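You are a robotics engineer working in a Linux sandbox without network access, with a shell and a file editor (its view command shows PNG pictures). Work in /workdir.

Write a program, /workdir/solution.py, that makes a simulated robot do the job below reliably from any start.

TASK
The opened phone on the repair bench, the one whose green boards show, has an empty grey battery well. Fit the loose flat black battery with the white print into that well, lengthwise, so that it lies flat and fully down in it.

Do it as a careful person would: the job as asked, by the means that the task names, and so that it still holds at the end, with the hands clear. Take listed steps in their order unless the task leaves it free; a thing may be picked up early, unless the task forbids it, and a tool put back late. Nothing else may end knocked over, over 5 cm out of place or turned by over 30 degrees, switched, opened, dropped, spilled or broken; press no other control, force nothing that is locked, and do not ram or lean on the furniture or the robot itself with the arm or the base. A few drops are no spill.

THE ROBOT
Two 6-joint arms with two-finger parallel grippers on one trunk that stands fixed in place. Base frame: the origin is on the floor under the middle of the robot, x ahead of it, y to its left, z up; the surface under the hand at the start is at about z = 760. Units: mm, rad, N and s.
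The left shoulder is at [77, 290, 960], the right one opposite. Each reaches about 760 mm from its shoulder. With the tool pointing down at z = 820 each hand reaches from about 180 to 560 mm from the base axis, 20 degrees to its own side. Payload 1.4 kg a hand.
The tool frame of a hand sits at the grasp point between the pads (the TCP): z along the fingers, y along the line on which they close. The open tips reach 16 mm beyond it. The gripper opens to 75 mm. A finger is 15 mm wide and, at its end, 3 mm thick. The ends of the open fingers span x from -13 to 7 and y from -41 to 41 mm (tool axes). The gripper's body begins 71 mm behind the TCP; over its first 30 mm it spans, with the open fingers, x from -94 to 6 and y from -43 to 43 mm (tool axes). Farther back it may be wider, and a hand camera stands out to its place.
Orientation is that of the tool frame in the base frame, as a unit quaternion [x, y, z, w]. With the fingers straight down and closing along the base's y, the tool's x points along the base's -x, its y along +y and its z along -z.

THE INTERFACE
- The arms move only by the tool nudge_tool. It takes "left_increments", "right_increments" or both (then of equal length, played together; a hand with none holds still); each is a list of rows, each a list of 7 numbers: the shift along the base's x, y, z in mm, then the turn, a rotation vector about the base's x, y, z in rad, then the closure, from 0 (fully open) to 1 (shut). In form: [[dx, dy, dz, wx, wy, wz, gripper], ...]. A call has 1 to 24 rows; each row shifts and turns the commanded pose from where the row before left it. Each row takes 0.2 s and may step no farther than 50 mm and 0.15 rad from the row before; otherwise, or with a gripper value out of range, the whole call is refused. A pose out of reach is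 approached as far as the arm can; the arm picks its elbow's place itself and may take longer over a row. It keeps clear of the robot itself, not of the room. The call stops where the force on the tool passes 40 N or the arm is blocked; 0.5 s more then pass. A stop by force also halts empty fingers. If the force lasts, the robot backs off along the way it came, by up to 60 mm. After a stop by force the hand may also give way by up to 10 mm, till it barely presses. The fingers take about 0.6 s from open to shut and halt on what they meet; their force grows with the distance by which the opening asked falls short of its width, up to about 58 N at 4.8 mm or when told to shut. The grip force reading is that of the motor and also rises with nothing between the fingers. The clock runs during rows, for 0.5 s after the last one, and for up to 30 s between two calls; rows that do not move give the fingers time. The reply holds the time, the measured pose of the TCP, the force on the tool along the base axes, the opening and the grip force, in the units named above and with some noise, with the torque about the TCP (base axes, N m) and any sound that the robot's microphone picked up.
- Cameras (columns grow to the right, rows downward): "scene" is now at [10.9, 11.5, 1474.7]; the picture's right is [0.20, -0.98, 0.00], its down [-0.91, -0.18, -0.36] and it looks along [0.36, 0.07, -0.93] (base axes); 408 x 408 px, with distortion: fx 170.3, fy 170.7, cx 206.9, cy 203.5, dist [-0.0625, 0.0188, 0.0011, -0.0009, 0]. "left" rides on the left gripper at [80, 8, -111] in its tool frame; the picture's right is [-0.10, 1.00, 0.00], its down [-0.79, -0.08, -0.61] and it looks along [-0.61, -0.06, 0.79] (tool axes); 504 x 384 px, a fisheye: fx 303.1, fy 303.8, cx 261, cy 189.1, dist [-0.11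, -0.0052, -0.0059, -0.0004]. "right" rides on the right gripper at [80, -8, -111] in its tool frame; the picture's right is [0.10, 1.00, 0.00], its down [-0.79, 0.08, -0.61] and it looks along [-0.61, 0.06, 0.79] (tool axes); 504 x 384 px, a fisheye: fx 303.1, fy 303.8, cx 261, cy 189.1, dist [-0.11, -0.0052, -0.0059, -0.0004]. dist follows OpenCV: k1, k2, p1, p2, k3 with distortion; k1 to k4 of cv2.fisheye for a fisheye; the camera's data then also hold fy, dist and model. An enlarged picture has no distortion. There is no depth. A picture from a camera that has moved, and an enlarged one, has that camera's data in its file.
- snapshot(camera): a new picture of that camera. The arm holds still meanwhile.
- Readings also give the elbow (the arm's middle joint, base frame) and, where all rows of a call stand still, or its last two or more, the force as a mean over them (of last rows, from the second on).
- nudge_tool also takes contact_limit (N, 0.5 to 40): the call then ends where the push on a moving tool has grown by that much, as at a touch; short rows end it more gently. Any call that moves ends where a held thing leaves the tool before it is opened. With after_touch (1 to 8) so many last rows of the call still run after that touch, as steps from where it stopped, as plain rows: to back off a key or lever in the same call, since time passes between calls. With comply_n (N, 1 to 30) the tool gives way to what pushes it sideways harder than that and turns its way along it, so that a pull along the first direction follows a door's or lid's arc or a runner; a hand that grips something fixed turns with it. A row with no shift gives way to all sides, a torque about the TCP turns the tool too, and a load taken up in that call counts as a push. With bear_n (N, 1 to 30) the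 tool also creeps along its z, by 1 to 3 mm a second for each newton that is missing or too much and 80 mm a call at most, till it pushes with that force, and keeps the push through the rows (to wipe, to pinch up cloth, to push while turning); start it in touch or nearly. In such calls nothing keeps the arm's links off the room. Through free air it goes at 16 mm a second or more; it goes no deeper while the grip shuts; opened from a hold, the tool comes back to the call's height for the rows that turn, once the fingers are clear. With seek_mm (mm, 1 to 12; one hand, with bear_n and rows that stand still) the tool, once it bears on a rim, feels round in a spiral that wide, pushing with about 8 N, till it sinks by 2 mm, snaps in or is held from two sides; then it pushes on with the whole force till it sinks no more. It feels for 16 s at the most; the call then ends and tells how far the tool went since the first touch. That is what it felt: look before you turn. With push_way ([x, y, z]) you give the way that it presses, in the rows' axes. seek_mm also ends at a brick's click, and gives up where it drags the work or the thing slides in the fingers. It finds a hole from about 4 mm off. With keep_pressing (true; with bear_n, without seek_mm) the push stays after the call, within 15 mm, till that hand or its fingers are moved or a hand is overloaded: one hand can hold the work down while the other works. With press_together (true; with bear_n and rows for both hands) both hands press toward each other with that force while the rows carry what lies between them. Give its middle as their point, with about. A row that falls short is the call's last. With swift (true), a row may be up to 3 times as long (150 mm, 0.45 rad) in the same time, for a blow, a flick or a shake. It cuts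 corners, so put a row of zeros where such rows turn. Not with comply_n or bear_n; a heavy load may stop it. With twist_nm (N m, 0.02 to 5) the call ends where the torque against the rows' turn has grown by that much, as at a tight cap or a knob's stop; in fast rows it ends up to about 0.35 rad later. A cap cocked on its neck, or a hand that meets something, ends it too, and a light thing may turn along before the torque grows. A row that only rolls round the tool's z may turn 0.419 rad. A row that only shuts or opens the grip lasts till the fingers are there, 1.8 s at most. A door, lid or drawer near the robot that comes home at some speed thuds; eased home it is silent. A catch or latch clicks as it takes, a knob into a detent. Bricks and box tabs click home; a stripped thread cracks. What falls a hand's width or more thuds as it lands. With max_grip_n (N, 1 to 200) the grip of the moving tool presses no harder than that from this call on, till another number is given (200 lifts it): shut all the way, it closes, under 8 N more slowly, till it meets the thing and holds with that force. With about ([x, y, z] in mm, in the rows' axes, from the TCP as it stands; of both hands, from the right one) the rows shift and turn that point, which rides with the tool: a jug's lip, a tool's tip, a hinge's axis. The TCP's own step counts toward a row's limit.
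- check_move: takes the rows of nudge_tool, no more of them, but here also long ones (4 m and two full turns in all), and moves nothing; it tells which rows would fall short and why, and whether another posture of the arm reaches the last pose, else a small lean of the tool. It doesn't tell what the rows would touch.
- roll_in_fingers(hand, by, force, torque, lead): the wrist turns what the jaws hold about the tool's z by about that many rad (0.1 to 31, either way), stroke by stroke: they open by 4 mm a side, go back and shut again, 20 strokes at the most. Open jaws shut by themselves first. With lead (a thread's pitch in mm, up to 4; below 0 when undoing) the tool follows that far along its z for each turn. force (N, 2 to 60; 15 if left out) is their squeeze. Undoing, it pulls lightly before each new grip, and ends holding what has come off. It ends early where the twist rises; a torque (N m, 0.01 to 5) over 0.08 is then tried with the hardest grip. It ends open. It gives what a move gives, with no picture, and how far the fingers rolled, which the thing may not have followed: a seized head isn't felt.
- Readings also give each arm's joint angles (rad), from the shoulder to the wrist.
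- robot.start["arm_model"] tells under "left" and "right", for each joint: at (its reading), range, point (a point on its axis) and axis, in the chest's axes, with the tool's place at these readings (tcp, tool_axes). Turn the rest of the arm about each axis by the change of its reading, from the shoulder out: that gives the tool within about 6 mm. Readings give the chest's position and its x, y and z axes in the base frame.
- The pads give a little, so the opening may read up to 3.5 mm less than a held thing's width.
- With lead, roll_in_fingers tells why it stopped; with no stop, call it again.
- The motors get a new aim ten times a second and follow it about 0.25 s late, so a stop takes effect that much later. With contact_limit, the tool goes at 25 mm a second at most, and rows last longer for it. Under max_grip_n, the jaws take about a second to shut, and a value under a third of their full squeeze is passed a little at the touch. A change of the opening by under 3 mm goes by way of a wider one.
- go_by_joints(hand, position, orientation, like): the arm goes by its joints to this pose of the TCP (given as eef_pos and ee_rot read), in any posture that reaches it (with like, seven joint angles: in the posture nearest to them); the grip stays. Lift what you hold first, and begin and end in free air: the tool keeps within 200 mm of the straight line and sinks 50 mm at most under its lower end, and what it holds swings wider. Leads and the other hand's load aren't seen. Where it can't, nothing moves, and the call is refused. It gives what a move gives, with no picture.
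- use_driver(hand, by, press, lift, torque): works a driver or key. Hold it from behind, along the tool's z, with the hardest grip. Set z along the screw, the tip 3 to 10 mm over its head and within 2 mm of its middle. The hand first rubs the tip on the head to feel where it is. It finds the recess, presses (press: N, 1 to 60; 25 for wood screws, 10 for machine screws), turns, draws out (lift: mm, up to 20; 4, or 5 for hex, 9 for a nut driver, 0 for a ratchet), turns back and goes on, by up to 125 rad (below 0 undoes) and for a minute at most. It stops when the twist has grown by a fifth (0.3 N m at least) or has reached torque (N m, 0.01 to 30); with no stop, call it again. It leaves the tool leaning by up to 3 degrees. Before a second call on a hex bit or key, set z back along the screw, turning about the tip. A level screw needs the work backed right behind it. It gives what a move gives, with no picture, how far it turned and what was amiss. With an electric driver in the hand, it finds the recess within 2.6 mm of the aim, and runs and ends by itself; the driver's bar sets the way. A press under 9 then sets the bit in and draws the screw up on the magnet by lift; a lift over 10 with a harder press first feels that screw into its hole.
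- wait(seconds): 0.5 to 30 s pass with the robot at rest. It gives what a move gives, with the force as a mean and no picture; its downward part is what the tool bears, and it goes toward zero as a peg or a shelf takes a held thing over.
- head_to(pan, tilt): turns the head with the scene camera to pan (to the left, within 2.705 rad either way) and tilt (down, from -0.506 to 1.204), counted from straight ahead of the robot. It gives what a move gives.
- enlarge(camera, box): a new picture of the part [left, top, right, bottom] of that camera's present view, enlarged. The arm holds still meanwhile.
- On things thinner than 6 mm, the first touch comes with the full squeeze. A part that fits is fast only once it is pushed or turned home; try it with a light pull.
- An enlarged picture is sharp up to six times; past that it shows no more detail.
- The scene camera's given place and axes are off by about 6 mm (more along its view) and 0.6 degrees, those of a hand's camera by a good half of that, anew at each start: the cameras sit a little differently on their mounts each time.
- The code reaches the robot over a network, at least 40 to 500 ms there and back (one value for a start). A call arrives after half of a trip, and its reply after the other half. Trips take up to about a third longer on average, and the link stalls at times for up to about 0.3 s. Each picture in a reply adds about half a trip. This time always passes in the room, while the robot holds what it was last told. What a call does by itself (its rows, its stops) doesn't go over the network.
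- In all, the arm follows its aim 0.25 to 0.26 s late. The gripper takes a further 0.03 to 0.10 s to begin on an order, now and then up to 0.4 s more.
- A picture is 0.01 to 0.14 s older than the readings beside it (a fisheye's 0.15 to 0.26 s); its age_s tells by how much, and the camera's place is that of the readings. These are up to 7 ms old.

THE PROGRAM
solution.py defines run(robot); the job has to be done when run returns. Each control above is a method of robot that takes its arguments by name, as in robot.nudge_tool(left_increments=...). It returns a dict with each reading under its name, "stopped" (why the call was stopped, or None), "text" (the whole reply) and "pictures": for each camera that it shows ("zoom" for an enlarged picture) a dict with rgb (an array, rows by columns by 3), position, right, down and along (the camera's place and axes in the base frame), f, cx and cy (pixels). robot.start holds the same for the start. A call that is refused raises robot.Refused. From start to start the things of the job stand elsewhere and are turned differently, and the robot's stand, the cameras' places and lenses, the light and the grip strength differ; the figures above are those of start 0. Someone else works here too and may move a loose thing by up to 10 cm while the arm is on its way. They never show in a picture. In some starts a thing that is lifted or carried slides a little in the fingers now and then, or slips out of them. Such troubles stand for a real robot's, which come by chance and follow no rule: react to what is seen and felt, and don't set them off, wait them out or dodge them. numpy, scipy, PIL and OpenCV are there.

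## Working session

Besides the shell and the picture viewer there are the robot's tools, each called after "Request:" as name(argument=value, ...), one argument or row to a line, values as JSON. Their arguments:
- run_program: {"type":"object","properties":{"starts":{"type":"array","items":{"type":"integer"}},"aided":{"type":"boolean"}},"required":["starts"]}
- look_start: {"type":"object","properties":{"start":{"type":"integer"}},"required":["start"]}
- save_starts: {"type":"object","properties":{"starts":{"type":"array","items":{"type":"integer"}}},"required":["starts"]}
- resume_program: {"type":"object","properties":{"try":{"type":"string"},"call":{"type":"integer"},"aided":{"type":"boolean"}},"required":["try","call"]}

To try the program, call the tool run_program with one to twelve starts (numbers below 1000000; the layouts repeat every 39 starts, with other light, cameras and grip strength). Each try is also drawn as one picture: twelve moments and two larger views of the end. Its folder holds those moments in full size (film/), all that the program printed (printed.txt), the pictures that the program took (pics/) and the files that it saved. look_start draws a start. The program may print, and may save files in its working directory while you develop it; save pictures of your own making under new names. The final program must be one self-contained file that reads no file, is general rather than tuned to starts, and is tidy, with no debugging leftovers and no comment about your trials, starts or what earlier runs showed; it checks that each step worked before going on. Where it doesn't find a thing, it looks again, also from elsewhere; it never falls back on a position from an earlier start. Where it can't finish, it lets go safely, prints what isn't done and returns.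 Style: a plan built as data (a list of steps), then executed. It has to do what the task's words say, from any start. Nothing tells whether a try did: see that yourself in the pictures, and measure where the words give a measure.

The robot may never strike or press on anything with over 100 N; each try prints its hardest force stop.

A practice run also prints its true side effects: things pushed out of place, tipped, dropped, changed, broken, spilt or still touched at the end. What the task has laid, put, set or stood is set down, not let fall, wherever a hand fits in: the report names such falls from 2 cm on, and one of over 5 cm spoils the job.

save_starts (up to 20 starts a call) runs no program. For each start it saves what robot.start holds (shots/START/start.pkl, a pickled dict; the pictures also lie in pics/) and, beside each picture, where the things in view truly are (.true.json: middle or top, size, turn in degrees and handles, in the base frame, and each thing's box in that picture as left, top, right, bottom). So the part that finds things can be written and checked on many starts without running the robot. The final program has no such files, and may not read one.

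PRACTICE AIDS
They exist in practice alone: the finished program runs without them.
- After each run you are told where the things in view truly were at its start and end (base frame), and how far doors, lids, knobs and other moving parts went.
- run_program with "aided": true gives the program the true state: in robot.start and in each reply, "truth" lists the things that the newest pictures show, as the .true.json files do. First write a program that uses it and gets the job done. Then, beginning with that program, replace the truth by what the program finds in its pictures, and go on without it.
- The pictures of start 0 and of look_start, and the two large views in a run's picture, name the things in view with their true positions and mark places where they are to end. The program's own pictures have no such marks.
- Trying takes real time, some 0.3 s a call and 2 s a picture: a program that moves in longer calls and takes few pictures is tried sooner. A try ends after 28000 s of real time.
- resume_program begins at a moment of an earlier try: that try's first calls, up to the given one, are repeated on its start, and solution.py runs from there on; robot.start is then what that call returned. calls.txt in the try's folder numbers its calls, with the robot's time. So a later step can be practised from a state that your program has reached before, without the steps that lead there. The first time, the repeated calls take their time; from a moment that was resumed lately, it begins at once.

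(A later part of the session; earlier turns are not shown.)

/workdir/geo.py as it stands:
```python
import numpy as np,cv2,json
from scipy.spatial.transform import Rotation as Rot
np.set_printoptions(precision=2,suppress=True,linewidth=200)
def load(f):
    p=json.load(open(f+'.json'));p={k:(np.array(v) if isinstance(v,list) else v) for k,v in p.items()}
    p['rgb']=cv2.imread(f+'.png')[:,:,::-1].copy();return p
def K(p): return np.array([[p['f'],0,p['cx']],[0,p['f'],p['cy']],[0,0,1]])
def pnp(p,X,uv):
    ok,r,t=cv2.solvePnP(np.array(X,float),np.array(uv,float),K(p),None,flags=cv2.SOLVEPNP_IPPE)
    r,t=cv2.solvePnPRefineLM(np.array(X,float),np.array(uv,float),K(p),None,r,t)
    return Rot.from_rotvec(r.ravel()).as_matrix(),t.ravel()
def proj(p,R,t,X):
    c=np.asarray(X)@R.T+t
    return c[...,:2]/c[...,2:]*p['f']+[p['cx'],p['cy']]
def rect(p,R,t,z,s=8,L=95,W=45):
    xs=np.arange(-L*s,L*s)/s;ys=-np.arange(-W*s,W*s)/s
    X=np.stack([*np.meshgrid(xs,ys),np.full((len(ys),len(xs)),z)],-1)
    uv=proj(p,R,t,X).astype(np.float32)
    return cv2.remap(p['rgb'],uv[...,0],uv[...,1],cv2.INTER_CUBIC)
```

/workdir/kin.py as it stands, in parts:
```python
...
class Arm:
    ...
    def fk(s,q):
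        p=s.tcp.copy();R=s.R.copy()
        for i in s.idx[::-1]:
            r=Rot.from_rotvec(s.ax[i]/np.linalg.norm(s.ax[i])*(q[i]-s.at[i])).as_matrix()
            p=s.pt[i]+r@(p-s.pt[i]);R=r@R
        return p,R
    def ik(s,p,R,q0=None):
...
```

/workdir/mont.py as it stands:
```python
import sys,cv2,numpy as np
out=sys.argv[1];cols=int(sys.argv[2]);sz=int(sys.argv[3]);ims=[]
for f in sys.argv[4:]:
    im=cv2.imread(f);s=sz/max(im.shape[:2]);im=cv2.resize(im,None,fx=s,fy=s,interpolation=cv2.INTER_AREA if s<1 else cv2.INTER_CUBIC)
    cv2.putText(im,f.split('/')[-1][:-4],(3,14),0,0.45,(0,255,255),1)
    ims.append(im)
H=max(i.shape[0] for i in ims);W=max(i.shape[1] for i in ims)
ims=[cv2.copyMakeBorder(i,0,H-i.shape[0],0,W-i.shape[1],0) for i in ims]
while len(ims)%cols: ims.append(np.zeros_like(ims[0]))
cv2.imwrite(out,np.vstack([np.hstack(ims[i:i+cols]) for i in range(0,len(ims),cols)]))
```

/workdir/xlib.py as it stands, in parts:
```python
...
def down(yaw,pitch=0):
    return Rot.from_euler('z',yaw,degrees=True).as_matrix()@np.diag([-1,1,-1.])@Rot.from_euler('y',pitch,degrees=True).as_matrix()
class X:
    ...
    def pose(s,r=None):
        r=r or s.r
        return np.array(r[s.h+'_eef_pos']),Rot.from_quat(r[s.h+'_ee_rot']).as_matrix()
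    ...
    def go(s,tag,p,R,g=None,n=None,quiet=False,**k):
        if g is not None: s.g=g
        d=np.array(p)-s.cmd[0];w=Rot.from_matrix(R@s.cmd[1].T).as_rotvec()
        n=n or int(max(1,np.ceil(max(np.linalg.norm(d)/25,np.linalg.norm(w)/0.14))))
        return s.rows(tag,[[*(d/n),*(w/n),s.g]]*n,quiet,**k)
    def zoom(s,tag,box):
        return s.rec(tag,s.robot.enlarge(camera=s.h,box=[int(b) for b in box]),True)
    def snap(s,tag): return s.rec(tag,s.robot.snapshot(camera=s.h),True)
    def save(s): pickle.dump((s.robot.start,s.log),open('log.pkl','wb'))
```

```bash
cd /workdir; cat > t7.py <<'E'
from geo import *
import pickle
from scipy.ndimage import map_coordinates,gaussian_filter1d
views,P=pickle.load(open('v/views2.pkl','rb'))
# silhouette tangent rays: for each side give (slope, position at z=3.5)
out={}
for q,R,t in views:
    o=-R.T@t;im=q['rgb'].astype(float);b=im[...,2]-im[...,0]
    for name,ax,s,c,rng in[('+x',0,1,68,(-22,22)),('-x',0,-1,-95,(-22,22)),('+y',1,1,39.5,(-70,50)),('-y',1,-1,-39.5,(-70,50))]:
        u=np.linspace(*rng,30);ss=np.arange(-6,6,.05)
        X=np.zeros((30,len(ss),3));X[...,2]=3.5;X[...,ax]=c+s*ss;X[...,1-ax]=u[:,None]
        uv=proj(q,R,t,X);pr=map_coordinates(b,[uv[...,1],uv[...,0]],order=1,cval=np.nan)
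        ok=~np.isnan(pr).any(1)
        if ok.sum()<10:continue
        g=gaussian_filter1d(pr[ok],4,axis=1,order=1);e=c+s*np.median(ss[g.argmax(1)])
        k=s*(e-o[ax])/(o[2]-3.5)
        out.setdefault(name,[]).append((round(float(k),2),round(float(s*e),2)))
for k,v in out.items():print(k,sorted(v))
E
python3 t7.py
```

```text
-x [(-0.47, 96.95), (0.51, 96.2), (0.71, 89.62), (0.78, 96.52), (0.99, 97.2), (1.19, 97.8), (1.21, 98.0), (1.34, 98.35), (2.51, 100.4)]
+y [(-0.85, 42.35), (-0.25, 39.0), (0.12, 39.92), (0.16, 37.7), (0.16, 40.0), (0.17, 40.0), (0.18, 40.0), (0.19, 40.05), (0.27, 40.25), (0.29, 40.2), (0.31, 40.3), (0.56, 40.95)]
-y [(0.17, 40.05), (0.22, 40.05), (0.22, 40.2), (0.27, 40.15), (0.29, 40.1), (0.32, 40.3), (0.34, 40.4), (0.4, 40.6), (0.44, 40.65), (0.63, 41.1), (0.8, 41.35), (1.71, 44.12)]
+x [(-0.56, 72.35), (-0.12, 70.4), (-0.1, 70.45), (-0.08, 70.5), (0.46, 64.25), (0.64, 72.2), (0.82, 72.75), (1.09, 73.4), (2.47, 73.47)]
```

```bash
cd /workdir; cat xlib.py kin.py > solution.py; cat >> solution.py <<'E'
def run(robot):
    rng=np.random.default_rng(0)
    x=X(robot,'left')
    A=Arm(robot.start['arm_model']['left'],np.array(robot.start['chest position']))
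    robot.nudge_tool(right_increments=[[-5,-20,5,0,0,0,0]]*8)
    x.go('a',[380,70,830],down(-45))
    q0=np.r_[0,0,0,0,0,0,0.];q0[A.idx]=A.ik(*x.cmd)[0]
    q=q0.copy();D=[]
    def step(tag,qn,n):
        p,R=A.fk(qn);r=x.go(tag,p,R,n=n,quiet=True)
        qm=np.array(r['left_joint angles']);pm=np.array(r['left_eef_pos'])
        # refine joints with the position
        def f(v):
            qq=qm.copy();qq[A.idx]+=v
            return np.r_[(A.fk(qq)[0]-pm)/0.1,v/0.0004]
        v=least_squares(f,np.zeros(6),x_scale=1e-3).x
        D.append((tag,n,qn[A.idx].copy(),qm[A.idx]+v,qm[A.idx],A.fk(qm)[0]-pm,r['left_wrist_force']))
    v=np.array([1,1,0,1,1,1,1.])
    for s,m,k in[(1,.03,1),(1,.002,8),(-1,.002,22),(1,.006,9),(-1,.03,1)]:
        for i in range(k):
            q=q+s*m*v;step('ramp',q,1)
    for n in (1,3,8):
        for i in range(8):
            q=q0+rng.choice([-1,1],7)*rng.uniform(0.005,.03,7)*v;step('rand',q,max(n,2) if n>1 else 2)
    pickle.dump(D,open('D.pkl','wb'))
E
```

```text
(no output)
```

Request:
run_program(
  starts=[2],
)

```text
start 2: the program ran to its end; ended at 86 s after 67 calls; force stops 0; side effects: none; picture: runs/006_start2/film.png
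truly, at the start (base frame, mm): fitted battery middle [537.0, -100.0, 762.0], turned 138.0 degrees; phone battery well top [373.0, 65.0, 762.0], turned 135.0 degrees; opened phone middle [382.0, 57.0, 763.0], turned 135.0 degrees; steel parts dish middle [481.0, 163.0, 768.0], turned 135.0 degrees; flux tin lid middle [343.0, 315.0, 776.0], turned 135.0 degrees; flux tin middle [343.0, 315.0, 768.0], turned 135.0 degrees; straight tweezers leg middle [537.0, 208.0, 764.0], turned to -0.0 degrees (shut 0.0, open 2.0); straight tweezers middle [529.0, 216.0, 761.0], turned 133.0 degrees; nylon spudger middle [429.0, 316.0, 762.0], turned 137.0 degrees; yellow screen cloth middle [582.0, 70.0, 761.0]; SIM card tray middle [509.0, 296.0, 764.0], turned 136.0 degrees; opening pick middle [449.0, 363.0, 763.0], turned -175.0 degrees; SIM card tray middle [532.0, 307.0, 764.0], turned 138.0 degrees; opening pick middle [495.0, 367.0, 763.0], turned 135.0 degrees; SIM card tray middle [551.0, 321.0, 764.0], turned 124.0 degrees; speaker module middle [394.0, 415.0, 765.0], turned 125.0 degrees
truly, at the end (base frame, mm): fitted battery middle [537.0, -100.0, 762.0], turned 138.0 degrees; phone battery well top [373.0, 65.0, 762.0], turned 135.0 degrees; opened phone middle [382.0, 57.0, 763.0], turned 135.0 degrees; steel parts dish middle [481.0, 163.0, 768.0], turned 135.0 degrees; yellow screen cloth middle [582.0, 70.0, 761.0]; straight tweezers leg middle [537.0, 208.0, 764.0], turned to -0.0 degrees (shut 0.0, open 2.0); flux tin lid middle [343.0, 315.0, 776.0], turned 135.0 degrees; flux tin middle [343.0, 315.0, 768.0], turned 135.0 degrees; nylon spudger middle [429.0, 316.0, 762.0], turned 137.0 degrees; SIM card tray middle [509.0, 296.0, 764.0], turned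 136.0 degrees; opening pick middle [449.0, 363.0, 763.0], turned -175.0 degrees; opening pick middle [495.0, 367.0, 763.0], turned 135.0 degrees; cracked screen glass middle [672.0, -71.0, 769.0], turned -134.0 degrees; cracked phone middle [672.0, -71.0, 764.0], turned -134.0 degrees; sticky main board middle [707.0, 113.0, 761.0], turned 145.0 degrees; speaker module middle [394.0, 415.0, 765.0], turned 125.0 degrees
truly, parts that move: straight tweezers leg turns from 0 (shut) to 2 (open) degrees: -0 at the start, -0 to -0 on the way, -0 at the end
a t 4.1 pos [377.1  72.1 834.5] err [-2.9  2.1  4.5] [0.15 0.06 0.48] F [-4.4, 3.0, 0.4] w 75.0 0.2 None
```

```bash
cd /workdir; python3 -c "
import pickle,numpy as np
np.set_printoptions(precision=1,suppress=True,linewidth=200,sign=' ',floatmode='fixed')
D=pickle.load(open('runs/006_start2/D.pkl','rb'))
for i in range(1,len(D)):
    t,n,c,m,m0,dp,F=D[i]
    if t=='ramp' and 22<i<30: continue
    print(t,n,'dc',1e3*(c-D[i-1][2]) if t=='rand' else round(1e3*(c-D[i-1][2])[0]),'dm',1e3*(m-D[i-1][3]),'e',1e3*(m-c))
print(np.mean([d[5] for d in D],0),np.std([d[5] for d in D],0))
"
```

```text
ramp 1 dc 2 dm [ 0.8  6.8  7.6  7.8 -0.4  0.1] e [-2.6 -4.0 -8.1 11.8 -6.2 -6.1]
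ramp 1 dc 2 dm [-0.0 -0.2  0.1 -1.8  0.0 -0.0] e [ -4.7  -6.2 -10.0   8.0  -8.1  -8.1]
ramp 1 dc 2 dm [ 1.7  0.3  1.5  2.3  3.1  1.0] e [ -5.0  -7.9 -10.5   8.4  -7.0  -9.1]
ramp 1 dc 2 dm [ 1.4 -0.3  6.5 -3.3  0.3 -0.1] e [ -5.6 -10.2  -5.9   3.1  -8.7 -11.2]
ramp 1 dc 2 dm [ 2.1  1.8  2.5  2.7  4.0  2.0] e [ -5.5 -10.4  -5.4   3.8  -6.7 -11.2]
ramp 1 dc 2 dm [ 6.4  3.0  4.8 -0.2  3.3  4.9] e [-1.1 -9.4 -2.6  1.6 -5.5 -8.2]
ramp 1 dc 2 dm [ 0.5  3.7 -0.2  3.0  1.8  7.1] e [-2.6 -7.7 -4.8  2.6 -5.7 -3.2]
ramp 1 dc 2 dm [ 0.0  0.5  0.4  0.0  2.0  0.0] e [-4.5 -9.2 -6.4  0.6 -5.7 -5.2]
ramp 1 dc -2 dm [-1.7  0.6 -0.3 -0.1 -0.1  0.0] e [-4.3 -6.6 -4.7  2.5 -3.9 -3.1]
ramp 1 dc -2 dm [-0.2 -0.4 -0.2 -4.9  0.1 -0.0] e [-2.5 -5.0 -3.0 -0.4 -1.7 -1.2]
ramp 1 dc -2 dm [-0.3  0.8 -1.1  2.4  0.1 -0.0] e [-0.8 -2.2 -2.1  4.0  0.4  0.8]
ramp 1 dc -2 dm [-1.4  0.4 -1.7  0.0 -0.3  0.1] e [-0.2  0.1 -1.8  6.0  2.1  2.9]
ramp 1 dc -2 dm [-2.0 -0.1 -4.1 -1.0 -4.0 -0.0] e [-0.2  2.0 -3.9  7.0  0.1  4.9]
ramp 1 dc -2 dm [-0.4 -0.5 -1.7 -8.4  0.2 -7.0] e [ 1.3  3.5 -3.6  0.6  2.3 -0.2]
ramp 1 dc -2 dm [ 0.1 -0.2  0.0  0.2 -3.0  0.0] e [ 3.4  5.3 -1.6  2.8  1.3  1.8]
ramp 1 dc -2 dm [-0.8 -0.4  0.0 -0.3 -0.1  0.0] e [ 4.6  6.9  0.5  4.5  3.2  3.8]
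ramp 1 dc -2 dm [-5.3 -0.6 -0.1 -1.7 -5.3 -2.9] e [ 1.3  8.3  2.4  4.8 -0.1  2.9]
ramp 1 dc -2 dm [-0.3 -0.3 -3.5 -7.3  0.2 -0.0] e [ 3.0 10.0  0.9 -0.5  2.1  4.9]
ramp 1 dc -2 dm [-0.9  1.7 -6.6  6.0 -0.1  0.0] e [ 4.1 13.7 -3.7  7.4  4.0  6.9]
ramp 1 dc -2 dm [-4.5 -1.3 -1.7 -3.5 -3.8 -5.1] e [ 1.5 14.3 -3.4  5.9  2.2  3.8]
ramp 1 dc -2 dm [-0.5 -1.3 -0.4 -3.8  0.2 -0.1] e [ 3.0 15.0 -1.8  4.1  4.5  5.8]
ramp 1 dc -2 dm [-0.9  0.2 -0.1 -0.2 -0.5  0.1] e [  4.1  17.2   0.1   5.9   6.0   7.9]
ramp 1 dc -2 dm [-1.6 -2.9 -0.8  0.1 -0.2 -7.0] e [  4.5  11.8   4.9   2.9   3.2   2.8]
ramp 1 dc 6 dm [ 5.1 -0.2  4.1 -1.7  3.9  1.0] e [ 3.6  5.7  3.0 -4.9  1.2 -2.2]
ramp 1 dc 6 dm [ 0.2  0.3  0.4  8.2 -0.1  2.0] e [-2.2 -0.0 -2.5 -2.6 -4.9 -6.1]
ramp 1 dc 6 dm [ 7.9 -0.3 14.0  0.1  8.5  6.9] e [-0.3 -6.3  5.4 -8.5 -2.4 -5.3]
ramp 1 dc 6 dm [ 2.3  1.4  1.2  5.6  3.5  0.1] e [ -4.0 -10.9   0.6  -8.9  -5.0 -11.1]
ramp 1 dc 6 dm [  5.8   5.7   5.4  10.0   7.1  11.0] e [ -4.2 -11.3  -0.0  -5.0  -3.9  -6.1]
ramp 1 dc 6 dm [ 6.2  3.3  5.2  5.1  5.3  4.9] e [ -3.9 -14.0  -0.8  -5.9  -4.6  -7.2]
ramp 1 dc 6 dm [  7.2   5.6  11.5   7.7   6.9   5.0] e [ -2.7 -14.4   4.7  -4.2  -3.7  -8.2]
ramp 1 dc 6 dm [ 7.1  3.9  3.4  6.7  4.9  7.0] e [ -1.6 -16.4   2.0  -3.5  -4.7  -7.2]
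ramp 1 dc 6 dm [ 4.9 17.0 -0.7 12.0  7.1  7.0] e [-2.7 -5.4 -4.7  2.5 -3.7 -6.2]
ramp 1 dc -30 dm [-18.3  -4.1 -18.9 -25.9 -24.3 -18.9] e [  9.0  20.6   6.4   6.6   2.0   4.9]
rand 2 dc [ -0.7   1.8 -49.2 -44.6 -54.4 -51.4] dm [ -2.5 -11.4 -50.6 -48.9 -50.8 -49.1] e [ 7.2  7.3  5.1  2.3  5.6  7.2]
rand 2 dc [-48.6 -18.4   4.7  31.1  43.9  19.7] dm [-53.7 -10.8   1.7  24.6  31.9   7.0] e [ 2.1 14.9  2.1 -4.2 -6.5 -5.4]
rand 2 dc [  8.6 -39.3  40.7   8.8   6.6  -9.0] dm [  3.6 -40.5  36.6   4.9   7.8  -3.9] e [-3.0 13.7 -2.0 -8.1 -5.3 -0.4]
rand 2 dc [27.3 47.1  6.2 -7.3 -2.9 27.8] dm [22.3 23.4  8.6 -1.7  0.3 15.9] e [ -8.0 -10.0   0.4  -2.5  -2.1 -12.2]
rand 2 dc [ -2.1   3.4 -54.2  10.7 -30.3 -40.0] dm [  1.0   8.9 -54.0  14.1 -27.6 -28.1] e [-5.0 -4.5  0.5  0.9  0.6 -0.3]
rand 2 dc [  5.6 -45.5  32.1 -39.8  20.9  19.6] dm [  5.7 -20.8  23.0 -33.1  13.7  11.1] e [-4.8 20.2 -8.6  7.6 -6.7 -8.9]
rand 2 dc [ 12.3  39.0 -27.0  43.3   6.0  36.1] dm [10.1  1.5 -5.7 29.6  4.0 35.0] e [ -7.0 -17.3  12.7  -6.2  -8.8 -10.0]
rand 2 dc [-58.4 -42.9  -3.2 -45.6   2.2  -4.2] dm [-43.4  -9.2  -4.9 -39.8  10.2   7.0] e [ 8.0 16.3 11.0 -0.3 -0.8  1.1]
rand 3 dc [ 22.0   5.5  53.1  22.8   8.4   4.9] dm [14.2 -2.1 34.8 21.9  8.9  1.0] e [ 0.2  8.7 -7.3 -1.3 -0.3 -2.7]
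rand 3 dc [ 35.1  48.8 -40.0 -30.4   1.5 -17.9] dm [ 31.9  37.5 -37.9 -16.2  -0.4 -11.9] e [-2.9 -2.5 -5.2 12.9 -2.2  3.3]
rand 3 dc [-50.5  -5.2 -12.2  19.6  -4.1   6.2] dm [-43.8  -0.3  -3.4   9.8  -1.7  -0.1] e [ 3.8  2.4  3.6  3.1  0.3 -3.0]
rand 3 dc [ 16.6  -6.8  -6.2 -13.7 -35.4  -6.8] dm [  5.8  -0.5  -6.3 -12.0 -31.3  -1.9] e [-7.0  8.6  3.4  4.7  4.4  1.9]
rand 3 dc [-13.0   5.2  10.1   6.8  -3.9  14.4] dm [-4.6 -1.1  7.8 -2.8 -4.8  5.9] e [ 1.4  2.3  1.1 -4.9  3.5 -6.6]
rand 3 dc [  0.8   1.0  27.6  27.4  43.1 -31.5] dm [  0.5   1.3  15.5  34.9  32.8 -22.9] e [  1.0   2.6 -11.1   2.6  -6.8   2.0]
rand 3 dc [ 32.9 -12.9 -20.5   7.4   0.8  -2.1] dm [ 29.3  -1.4 -15.4  12.2   5.3  -2.1] e [-2.6 14.1 -6.0  7.5 -2.4  2.0]
rand 3 dc [-29.9 -24.2 -12.5 -35.3 -40.3 -18.4] dm [-20.5 -19.1  -7.4 -33.3 -30.2 -16.0] e [ 6.8 19.1 -0.8  9.5  7.7  4.5]
rand 8 dc [ 28.6  26.8  49.7  34.4 -17.2  54.7] dm [ 18.8   0.8  41.5  30.6 -23.9  44.0] e [-3.0 -6.9 -9.0  5.7  1.0 -6.3]
rand 8 dc [ -4.4  12.2 -16.1  -6.8  56.7 -47.2] dm [ -0.2  11.2  -9.7  -8.8  52.1 -37.0] e [ 1.1 -7.9 -2.6  3.7 -3.6  3.9]
rand 8 dc [ -1.3   7.8 -14.3   9.4   1.7  38.8] dm [-0.4  7.7 -5.8  3.7  3.7 25.1] e [ 2.0 -7.9  6.0 -2.0 -1.6 -9.8]
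rand 8 dc [  2.7 -10.1  34.2 -31.1 -47.0   3.9] dm [  2.5  -2.4  34.7 -35.1 -39.7   9.9] e [ 1.8 -0.2  6.5 -5.9  5.7 -3.8]
rand 8 dc [-17.1 -34.3 -45.9  34.6  -6.6   4.3] dm [-15.5 -19.9 -41.2  33.4 -11.2   2.1] e [ 3.4 14.1 11.1 -7.1  1.1 -6.0]
rand 8 dc [ 33.9  -6.0  25.9 -49.7  11.2 -50.7] dm [ 29.0  -2.9  -0.1 -30.1  11.4 -38.1] e [ -1.6  17.2 -14.9  12.4   1.3   6.6]
rand 8 dc [-46.2  10.9   8.1  51.6  22.5  -6.3] dm [-41.6  -3.2  29.5  30.0  18.8 -13.0] e [ 3.1  3.0  6.5 -9.2 -2.4 -0.1]
rand 8 dc [ -0.6 -11.4 -10.6 -55.6   5.0  42.2] dm [ -2.7  -1.4 -16.8 -49.1   4.9  30.0] e [  1.0  13.1   0.3  -2.7  -2.5 -12.3]
[ 0.1 -0.0  0.1] [ 0.3  0.3  0.2]
```

```bash
cd /workdir; cat > t8.py <<'E'
from geo import *
import pickle
from scipy.optimize import least_squares
from scipy.ndimage import map_coordinates,gaussian_filter1d
# battery frame: +x toward barcode end, z up, z=0 top face
def m(a,off,s): return (np.array(a,float)-off+.5)/s-.5
C=np.array([(42.5,31.5,0),(42.5,-31.5,0),(-42.5,-31.5,0),(-42.5,31.5,0)])
def pnp2(q,X,uv):
    A=np.array([q['right'],q['down'],q['along']]);R=A@Rot.from_euler('z',-167,degrees=True).as_matrix();t=A@(np.array([402,-56,763])-q['position'])
    r=least_squares(lambda v:(proj(q,Rot.from_rotvec(v[:3]).as_matrix()@R,t+v[3:],X)-uv).ravel(),np.zeros(6),x_scale=[.01]*3+[1]*3).x
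    return Rot.from_rotvec(r[:3]).as_matrix()@R,t+r[3:]
V=[('runs/004_start0/pics/003_zoom',[(73,20),(383,64),(302,361),(79,337)]),
('runs/003_start0/pics/011_zoom',m([(1156,86),(1368,113),(1315,327),(1159,311)],(1008,0),1)),
('runs/003_start0/pics/008_zoom',m([(670,61),(847,84),(804,279),(668,263)],(504,0),1)),
('runs/003_start0/pics/004_zoom',m([(190,33),(325,51),(293,214),(184,202)],(0,0),1))]
views=[]
for f,uv in V:
    q=load(f);R,t=pnp2(q,C,np.array(uv,float));views.append([q,R,t]);print(-R.T@t,np.abs(proj(q,R,t,C)-uv).max())
im=rect(*views[0],0,s=8,L=50,W=38)
for x in range(-40,41,10): cv2.line(im,((x+50)*8,0),((x+50)*8,12),(255,0,0))
for y in range(-30,31,10): cv2.line(im,(0,(38-y)*8),(12,(38-y)*8),(255,0,0))
cv2.imwrite('v/a.png',im[:,:,::-1])
pickle.dump(views,open('v/bviews.pkl','wb'))
E
python3 t8.py
```

```text
[ 86.26   2.47 137.88] 0.5958327736268529
[ 83.56   3.57 150.43] 0.6209830586591352
[ 83.84   1.77 186.41] 0.7502568293461138
[ 87.04  10.68 252.85] 0.3214973997796733
```

View /workdir/v/a.png

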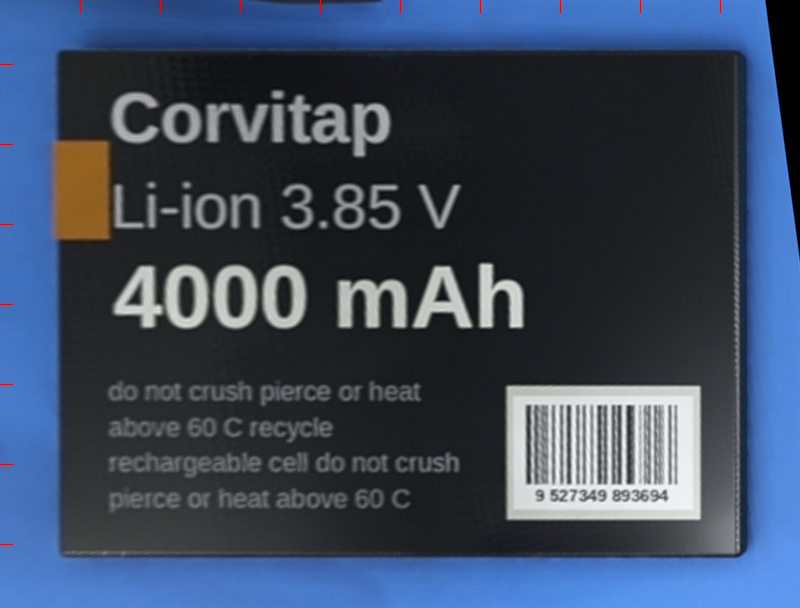

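```bash
cd /workdir; cat xlib.py > solution.py; cat >> solution.py <<'E'
def run(robot):
    x=X(robot)
    T={t['name']:t for t in robot.start['truth']}
    b=T['fitted battery'];w=T['opened phone']
    r=robot.nudge_tool(left_increments=[[-5,30,5,0,0,0,0]]*8)
    x.zoom('all',[0,0,504,384])
    for yaw,pitch,back,z in [(-56,0,0,800),(-56,-30,0,800),(34,-30,0,800),(34,5,15,800),(124,0,0,800),(124,-30,0,800),(124,20,20,800)]:
        R=down(yaw,pitch)
        x.go('b',np.array([*b['centre'][:2],z])-down(yaw)[:,0]*back,R)
        x.zoom('b',[150,40,370,260])
    x.go('up',[330,-50,900],down(90,0))
    r=robot.enlarge(camera='scene',box=[130,100,280,250])
    x.go('up',[330,-50,900],down(90,-70))
    p=robot.snapshot(camera='scene')['pictures']['scene']
    c=(x.pose()[0]-p['position'])@np.array([p['right'],p['down'],p['along']]).T;u=c[:2]/c[2]*p['f']+[p['cx'],p['cy']]
    x.save()
    x2=X(robot,'left');x2.cmd[0]+=[-40,240,40]
    x.go('side',[330,-30,880],down(0,0),g=1)
    x2.go('look',[330,40,900],down(-90,-35))
    x2.snap('s');x2.zoom('z',[200,130,320,250])
E
```

```text
(no output)
```

Request:
run_program(
  starts=[9],
  aided=true,
)

```text
start 9: the program ran to its end; ended at 33 s after 24 calls; force stops 0; side effects: none; picture: runs/007_start9/film.png
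truly, at the start (base frame, mm): fitted battery middle [417.0, -51.0, 762.0], turned -56.0 degrees; phone battery well top [338.0, 101.0, 762.0], turned 135.0 degrees; opened phone middle [346.0, 92.0, 763.0], turned 135.0 degrees; steel parts dish middle [445.0, 198.0, 768.0], turned 135.0 degrees; flux tin lid middle [308.0, 350.0, 776.0], turned 135.0 degrees; flux tin middle [308.0, 350.0, 768.0], turned 135.0 degrees; straight tweezers leg middle [501.0, 243.0, 764.0], turned to -0.0 degrees (shut 0.0, open 2.0); straight tweezers middle [494.0, 252.0, 761.0], turned 133.0 degrees; inner cover middle [559.0, -219.0, 761.0], turned 135.0 degrees; nylon spudger middle [394.0, 351.0, 762.0], turned 137.0 degrees; yellow screen cloth middle [547.0, 105.0, 761.0]; SIM card tray middle [474.0, 331.0, 764.0], turned 136.0 degrees; SIM card tray middle [496.0, 342.0, 764.0], turned 138.0 degrees; opening pick middle [414.0, 399.0, 763.0], turned -175.0 degrees; SIM card tray middle [516.0, 357.0, 764.0], turned 124.0 degrees; opening pick middle [460.0, 402.0, 763.0], turned 135.0 degrees
truly, at the end (base frame, mm): fitted battery middle [328.0, -50.0, 762.0], turned -50.0 degrees; phone battery well top [338.0, 101.0, 762.0], turned 135.0 degrees; opened phone middle [346.0, 92.0, 763.0], turned 135.0 degrees; steel parts dish middle [445.0, 198.0, 768.0], turned 135.0 degrees; yellow screen cloth middle [547.0, 105.0, 761.0]; straight tweezers leg middle [501.0, 243.0, 764.0], turned to -0.0 degrees (shut 0.0, open 2.0); straight tweezers middle [494.0, 252.0, 761.0], turned 133.0 degrees; flux tin lid middle [308.0, 350.0, 776.0], turned 135.0 degrees; flux tin middle [308.0, 350.0, 768.0], turned 135.0 degrees; inner cover middle [559.0, -219.0, 761.0], turned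 135.0 degrees; cracked screen glass middle [636.0, -35.0, 769.0], turned -134.0 degrees; nylon spudger middle [394.0, 351.0, 762.0], turned 137.0 degrees; cracked phone middle [636.0, -35.0, 764.0], turned -134.0 degrees; sticky main board middle [672.0, 148.0, 761.0], turned 145.0 degrees; corroded main board middle [693.0, 42.0, 761.0], turned 129.0 degrees
truly, parts that move: straight tweezers leg turns from 0 (shut) to 2 (open) degrees: -0 at the start, -0 to -0 on the way, -0 at the end
b t 5.0 pos [416.  -51.  802.8] err [-1.   0.   2.8] [ 0.3  -0.16 -0.05] F [4.2, 2.2, 0.4] w 75.0 0.0 None
b t 6.8 pos [416.2 -50.9 802. ] err [-0.8  0.1  2. ] [0.42 0.29 0.27] F [-6.6, -6.5, 0.1] w 75.0 0.1 None
b t 10.2 pos [416.4 -50.9 794.9] err [-0.6  0.1 -5.1] [-0.62  0.49  0.07] F [2.9, 3.3, -1.8] w 75.0 0.1 None
b t 12.2 pos [427.7 -42.4 804.1] err [-1.74  0.21  4.1 ] [ 0.07 -0.3   0.12] F [-11.2, -7.3, -0.2] w 75.0 0.0 None
b t 15.6 pos [418.6 -53.  795.4] err [ 1.6 -2.  -4.6] [-0.51  0.27 -0.62] F [4.6, 3.7, -0.5] w 75.0 0.1 None
b t 17.4 pos [417.5 -51.  802.4] err [0.5 0.  2.4] [-0.35 -0.67 -0.19] F [1.1, 1.1, 0.1] w 75.0 0.0 None
b t 19.8 pos [405.7 -34.1 802.2] err [-0.12  0.32  2.2 ] [0.79 0.17 0.17] F [-0.5, -2.1, 0.6] w 75.0 0.0 None
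up t 22.0 pos [332.6 -47.7 898.3] err [ 2.6  2.3 -1.7] [-0.32 -0.16  0.65] F [1.6, 2.8, -0.1] w 75.0 0.0 None
up t 24.8 pos [334.6 -48.3 904.7] err [4.6 1.7 4.7] [-0.22 -0.82 -0.38] F [0.1, 0.8, 1.3] w 75.0 0.0 None
side t 28.6 pos [328.7 -31.1 883. ] err [-1.3 -1.1  3. ] [ 0.34 -0.11  0.11] F [-6.4, -7.2, -1.2] w 0.0 44.0 None
look t 32.1 pos [327.1  46.  908.1] err [-2.9  6.   8.1] [2.78 2.54 9.41] F [-3.4, 3.0, -0.9] w 74.9 0.1 None
```

```bash
cd /workdir; python3 mont.py v/a.png 4 378 runs/007_start9/pics/*zoom.png $(ls runs/007_start9/pics/*left.png | tail -1); cat $(ls runs/007_start9/pics/*zoom.json | sed -n '1p;9p')
```

```text
{"position": [225.6, -138.8, 1065.6], "right": [-0.0981, 0.9951, 0.0089], "down": [0.7875, 0.0723, 0.6121], "along": [0.6085, 0.067, -0.7908], "f": 117.5, "cx": 251.8, "cy": 251.8, "age_s": 0.228}{"position": [11.9, 3.9, 1474.7], "right": [0.0673, -0.9977, 0.0], "down": [-0.9299, -0.0627, -0.3624], "along": [0.3615, 0.0244, -0.932], "f": 508.3, "cx": 208.8, "cy": 282.4, "age_s": 0.101}
```

View /workdir/v/a.png

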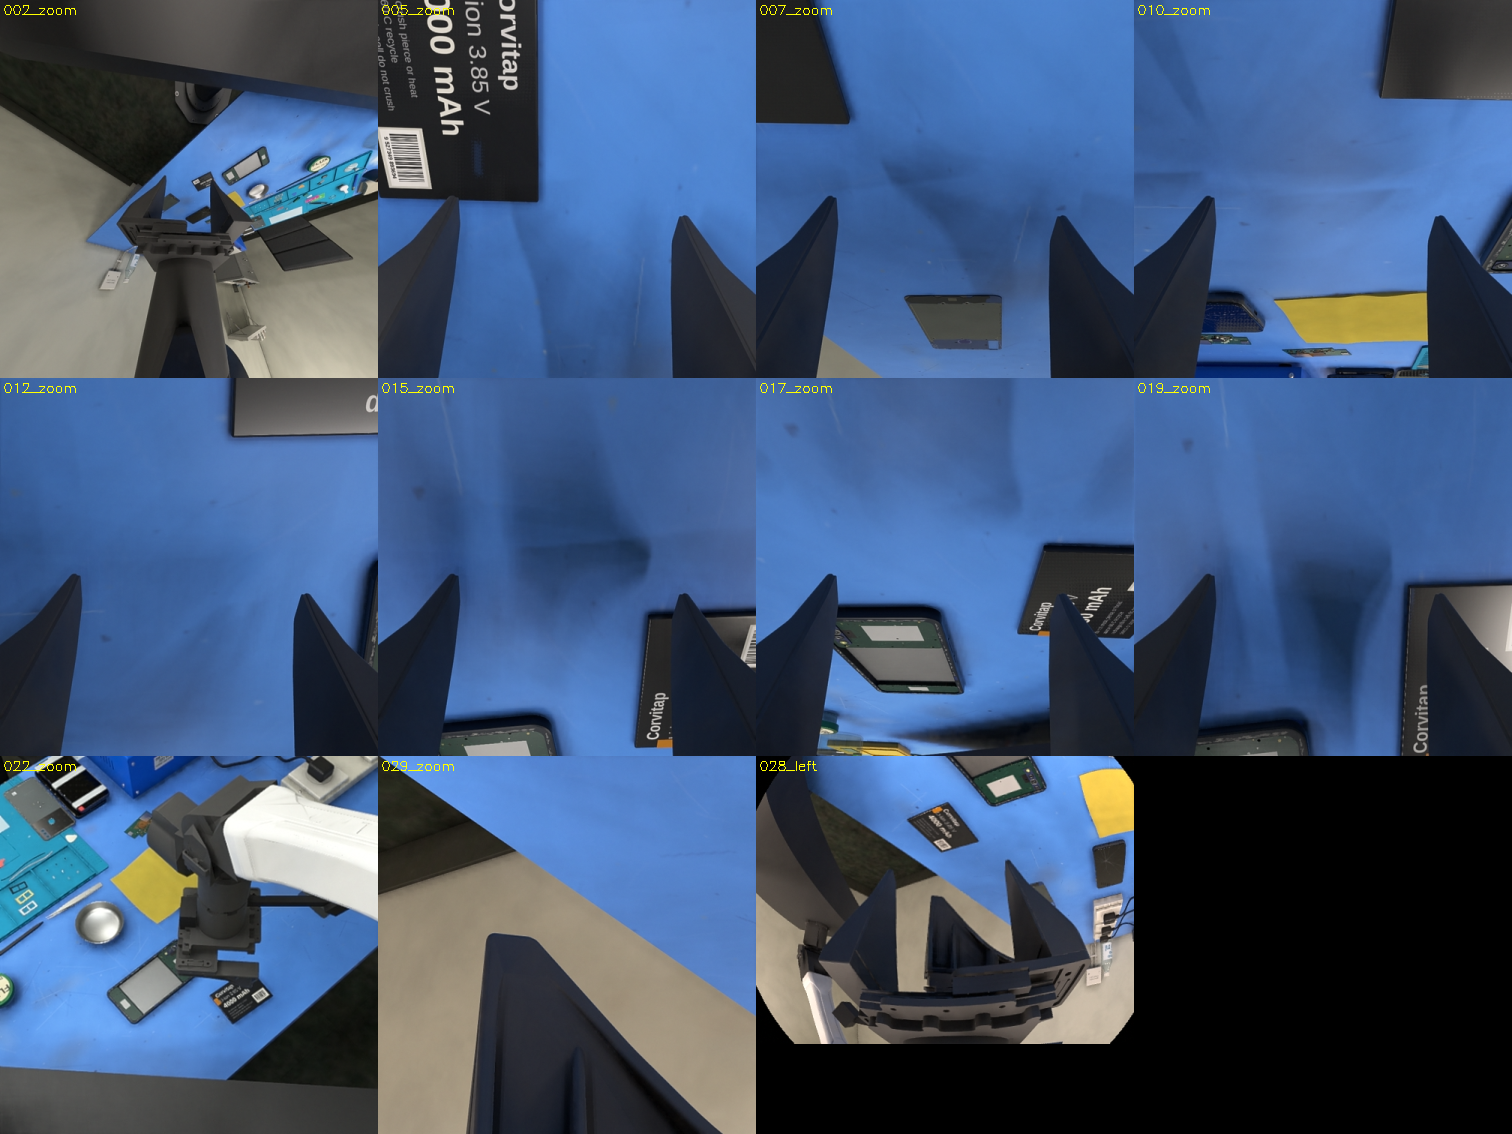

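```bash
cd /workdir; cat > t9.py <<'E'
import pickle,numpy as np,cv2
from scipy.spatial.transform import Rotation as Rot
np.set_printoptions(precision=2,suppress=True,linewidth=200)
out={'left':[],'right':[]};tiles=[]
for i in range(39):
    s=pickle.load(open(f'shots/{i}/start.pkl','rb'))
    for h in out:
        p=s['pictures'][h];R=Rot.from_quat(s[h+'_ee_rot']).as_matrix();t=np.array(s[h+'_eef_pos'])
        A=np.array([p['right'],p['down'],p['along']])@R;e=R.T@(p['position']-t)
        res=[]
        for sg in(-1,1):
            # window on the plane through the tip facing the camera
            c=np.array([4,sg*38.5,16.]);d=c-e;d/=np.linalg.norm(d);ey=np.array([0,1.,0]);ev=np.cross(ey,d);ev/=np.linalg.norm(ev);ev*=np.sign(ev[0])
            g=np.arange(-12,12,.1);P=c+g[None,:,None]*ey-g[:,None,None]*ev
            q=(P-e)@A.T;r=np.hypot(q[...,0],q[...,1]);th=np.arctan2(r,q[...,2]);k=p['dist'];td=th*(1+k[0]*th**2+k[1]*th**4+k[2]*th**6+k[3]*th**8)
            im=cv2.remap(p['rgb'],(q[...,0]/r*td*p['f']+p['cx']).astype('f4'),(q[...,1]/r*td*p['fy']+p['cy']).astype('f4'),cv2.INTER_CUBIC)
            b=im[...,2].astype(float);top=b[:30]
            if i<8:tiles.append(cv2.resize(im,(120,120)))
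            if top.min()<150 or (im[:30,:,2].astype(int)-im[:30,:,0]).min()<60: break
            m=(b<(np.median(top)+60)/2).astype('u1');n,l=cv2.connectedComponents(m);kk=np.bincount(l[-1][l[-1]>0]).argmax()
            ys,xs=np.nonzero(l==kk);y0=ys.min()
            if y0<10:break
            res+=[g[0]+.1*xs[ys<y0+12].mean(),-(g[0]+.1*y0)]
        if len(res)==4: out[h].append(res)
    if i==0:print(e,A)
for h,v in out.items():
    v=np.array(v);print(h,len(v),v.mean(0),v.std(0),'sep',(v[:,2]-v[:,0]).mean(),(v[:,2]-v[:,0]).std(),'dv',(v[:,3]-v[:,1]).std(),np.abs(v-v.mean(0)).max(0))
cv2.imwrite('v/a.png',np.vstack([np.hstack(tiles[i:i+9]) for i in range(0,27,9)])[:,:,::-1])
E
python3 t9.py
```

```text
[  81.22   -8.37 -111.35] [[ 0.1   1.   -0.  ]
 [-0.79  0.08 -0.61]
 [-0.61  0.06  0.79]]
left 8 [1.9  3.15 0.59 0.72] [8.27 3.05 1.8  2.41] sep -1.3070759260767104 8.164810012524864 dv 2.8577744837547976 [13.73  4.95  3.12  4.53]/workdir/t9.py:27: RuntimeWarning: Mean of empty slice.
  v=np.array(v);print(h,len(v),v.mean(0),v.std(0),'sep',(v[:,2]-v[:,0]).mean(),(v[:,2]-v[:,0]).std(),'dv',(v[:,3]-v[:,1]).std(),np.abs(v-v.mean(0)).max(0))
numpy/_core/_methods.py:144: RuntimeWarning: invalid value encountered in scalar divide
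  ret = ret.dtype.type(ret / rcount)
numpy/_core/_methods.py:222: RuntimeWarning: Degrees of freedom <= 0 for slice
  ret = _var(a, axis=axis, dtype=dtype, out=out, ddof=ddof,
numpy/_core/_methods.py:180: RuntimeWarning: invalid value encountered in divide
  arrmean = um.true_divide(arrmean, div, out=arrmean,
numpy/_core/_methods.py:214: RuntimeWarning: invalid value encountered in scalar divide
  ret = ret.dtype.type(ret / rcount)
Traceback (most recent call last):
  File "/workdir/t9.py", line 27, in <module>
    v=np.array(v);print(h,len(v),v.mean(0),v.std(0),'sep',(v[:,2]-v[:,0]).mean(),(v[:,2]-v[:,0]).std(),'dv',(v[:,3]-v[:,1]).std(),np.abs(v-v.mean(0)).max(0))
                                                           ~^^^^^
IndexError: too many indices for array: array is 1-dimensional, but 2 were indexed
```

View /workdir/v/a.png

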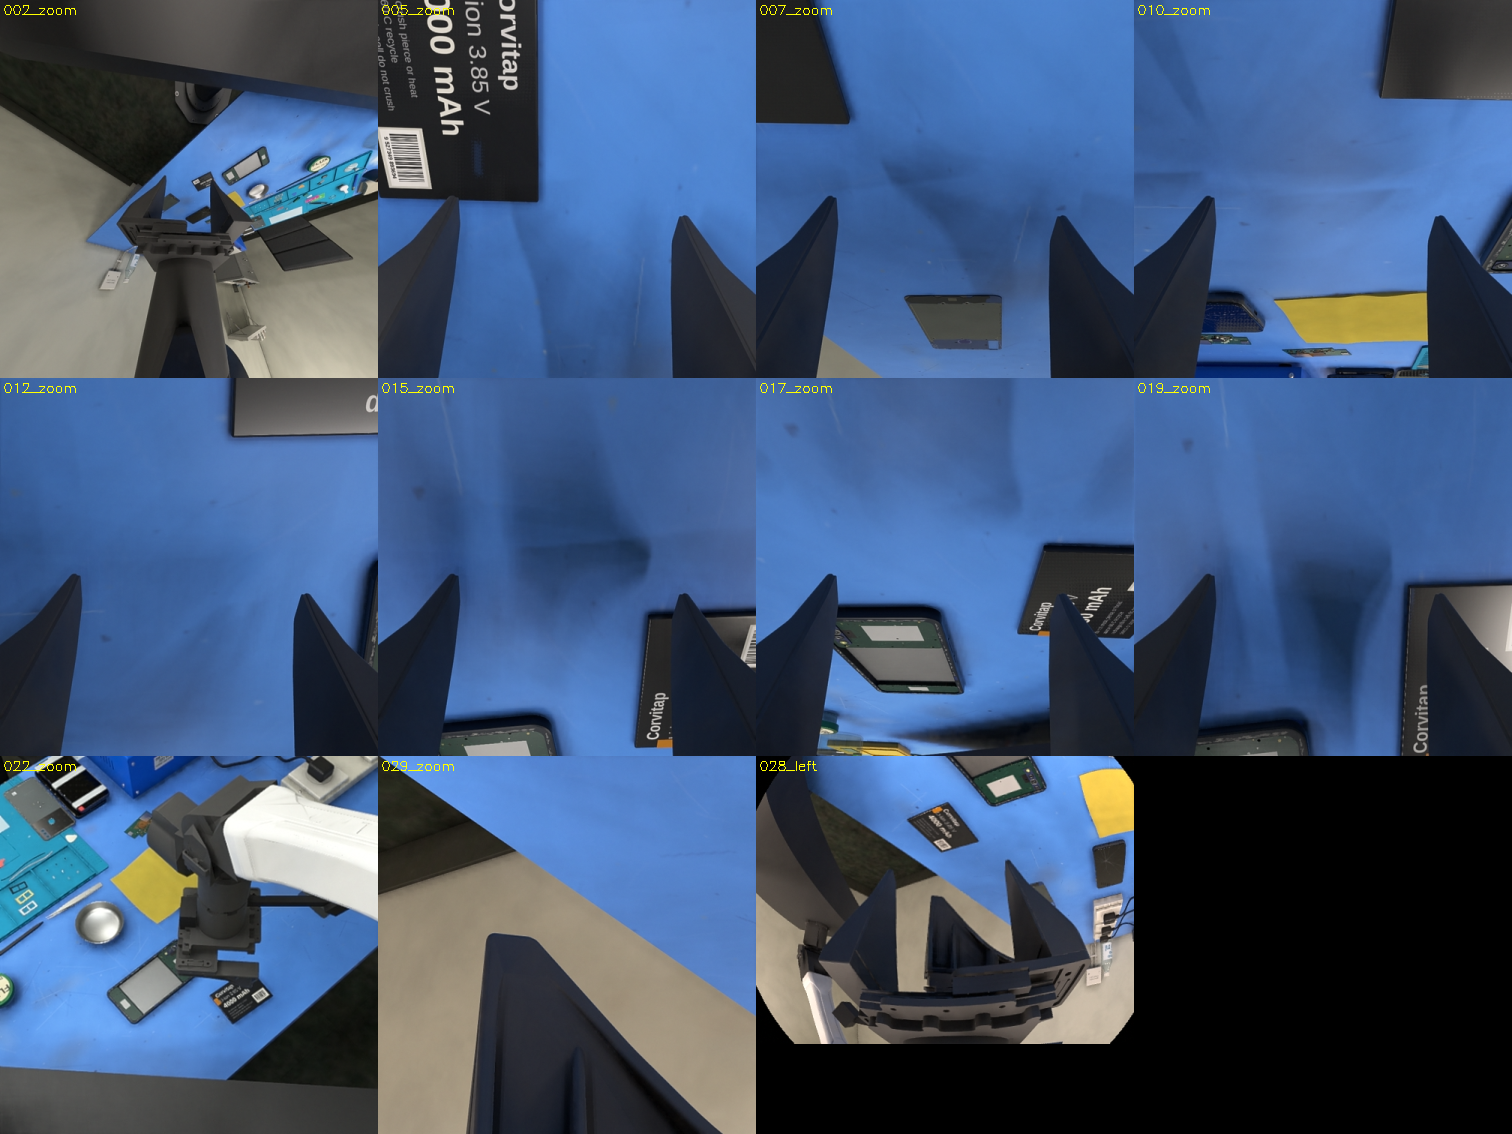

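```bash
cd /workdir; python3 - <<'E'
s=open('t9.py').read()
s=s.replace("if top.min()<150 or (im[:30,:,2].astype(int)-im[:30,:,0]).min()<60: break","if np.median(top)<120: res+=[np.nan]*2;continue")
s=s.replace("(np.median(top)+60)/2).astype('u1')","np.median(top)*.62).astype('u1')")
s=s.replace("kk=np.bincount(l[-1][l[-1]>0]).argmax()","kk=np.bincount(l[-1][l[-1]>0],minlength=1).argmax()")
s=s.replace("if y0<10:break","if y0<10 or np.ptp(xs[ys<y0+12])>45:res+=[np.nan]*2;continue")
s=s.replace("if len(res)==4: out[h].append(res)","out[h].append(res+list(e))")
s=s[:s.index("for h,v in out.items")]+"""
for h,v in out.items():
    v=np.array(v);print(h,np.isfinite(v).sum(0),np.nanmedian(v,0),np.nanstd(v,0),'sep',np.nanmedian(v[:,2]-v[:,0]),np.nanstd(v[:,2]-v[:,0]),'dv',np.nanstd(v[:,3]-v[:,1]));print(v[:8])
cv2.imwrite('v/a.png',np.vstack([np.hstack(tiles[i:i+8]) for i in range(0,32,8)])[:,:,::-1])
"""
open('t9.py','w').write(s)
E
python3 t9.py
```

```text
[  81.22   -8.37 -111.35] [[ 0.1   1.   -0.  ]
 [-0.79  0.08 -0.61]
 [-0.61  0.06  0.79]]
left [19 19 35 35 39 39 39] [  -0.87    2.9     0.89    1.7    80.46    7.99 -110.95] [6.42 2.62 2.64 2.21 0.39 0.41 0.27] sep 1.1780851196281468 7.370110744091059 dv 3.1436426146890315
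[[  -0.87    0.5      nan     nan   80.83    7.39 -111.16]
 [   2.11    3.6     3.11    3.7    80.83    7.91 -110.75]
 [    nan     nan    1.51   -0.6    80.52    8.18 -111.17]
 [    nan     nan    1.52    5.3    80.83    7.86 -111.29]
 [  11.48    9.3     1.      0.1    79.94    8.33 -110.83]
 [    nan     nan    0.93    0.5    80.27    7.53 -110.73]
 [    nan     nan    5.64    3.9    80.09    7.58 -110.59]
 [    nan     nan   -0.76    1.7    79.28    8.3  -109.77]]
right [12 12 18 18 39 39 39] [  -2.14    1.55    0.79    1.55   80.4    -7.53 -111.43] [2.53 1.81 3.09 2.54 0.55 0.55 0.23] sep 1.611403767370465 4.313355004399403 dv 4.09599107141884
[[  -2.9     1.6    -1.62    1.7    81.22   -8.37 -111.35]
 [    nan     nan     nan     nan   80.51   -7.08 -111.3 ]
 [  -3.28    1.5     0.67    1.     81.     -7.53 -111.65]
 [    nan     nan     nan     nan   81.02   -7.34 -111.41]
 [    nan     nan     nan     nan   79.86   -7.34 -111.41]
 [    nan     nan     nan     nan   80.24   -8.41 -111.25]
 [    nan     nan     nan     nan   79.85   -8.38 -111.56]
 [    nan     nan    1.69    3.9    79.5    -7.13 -111.55]]
```

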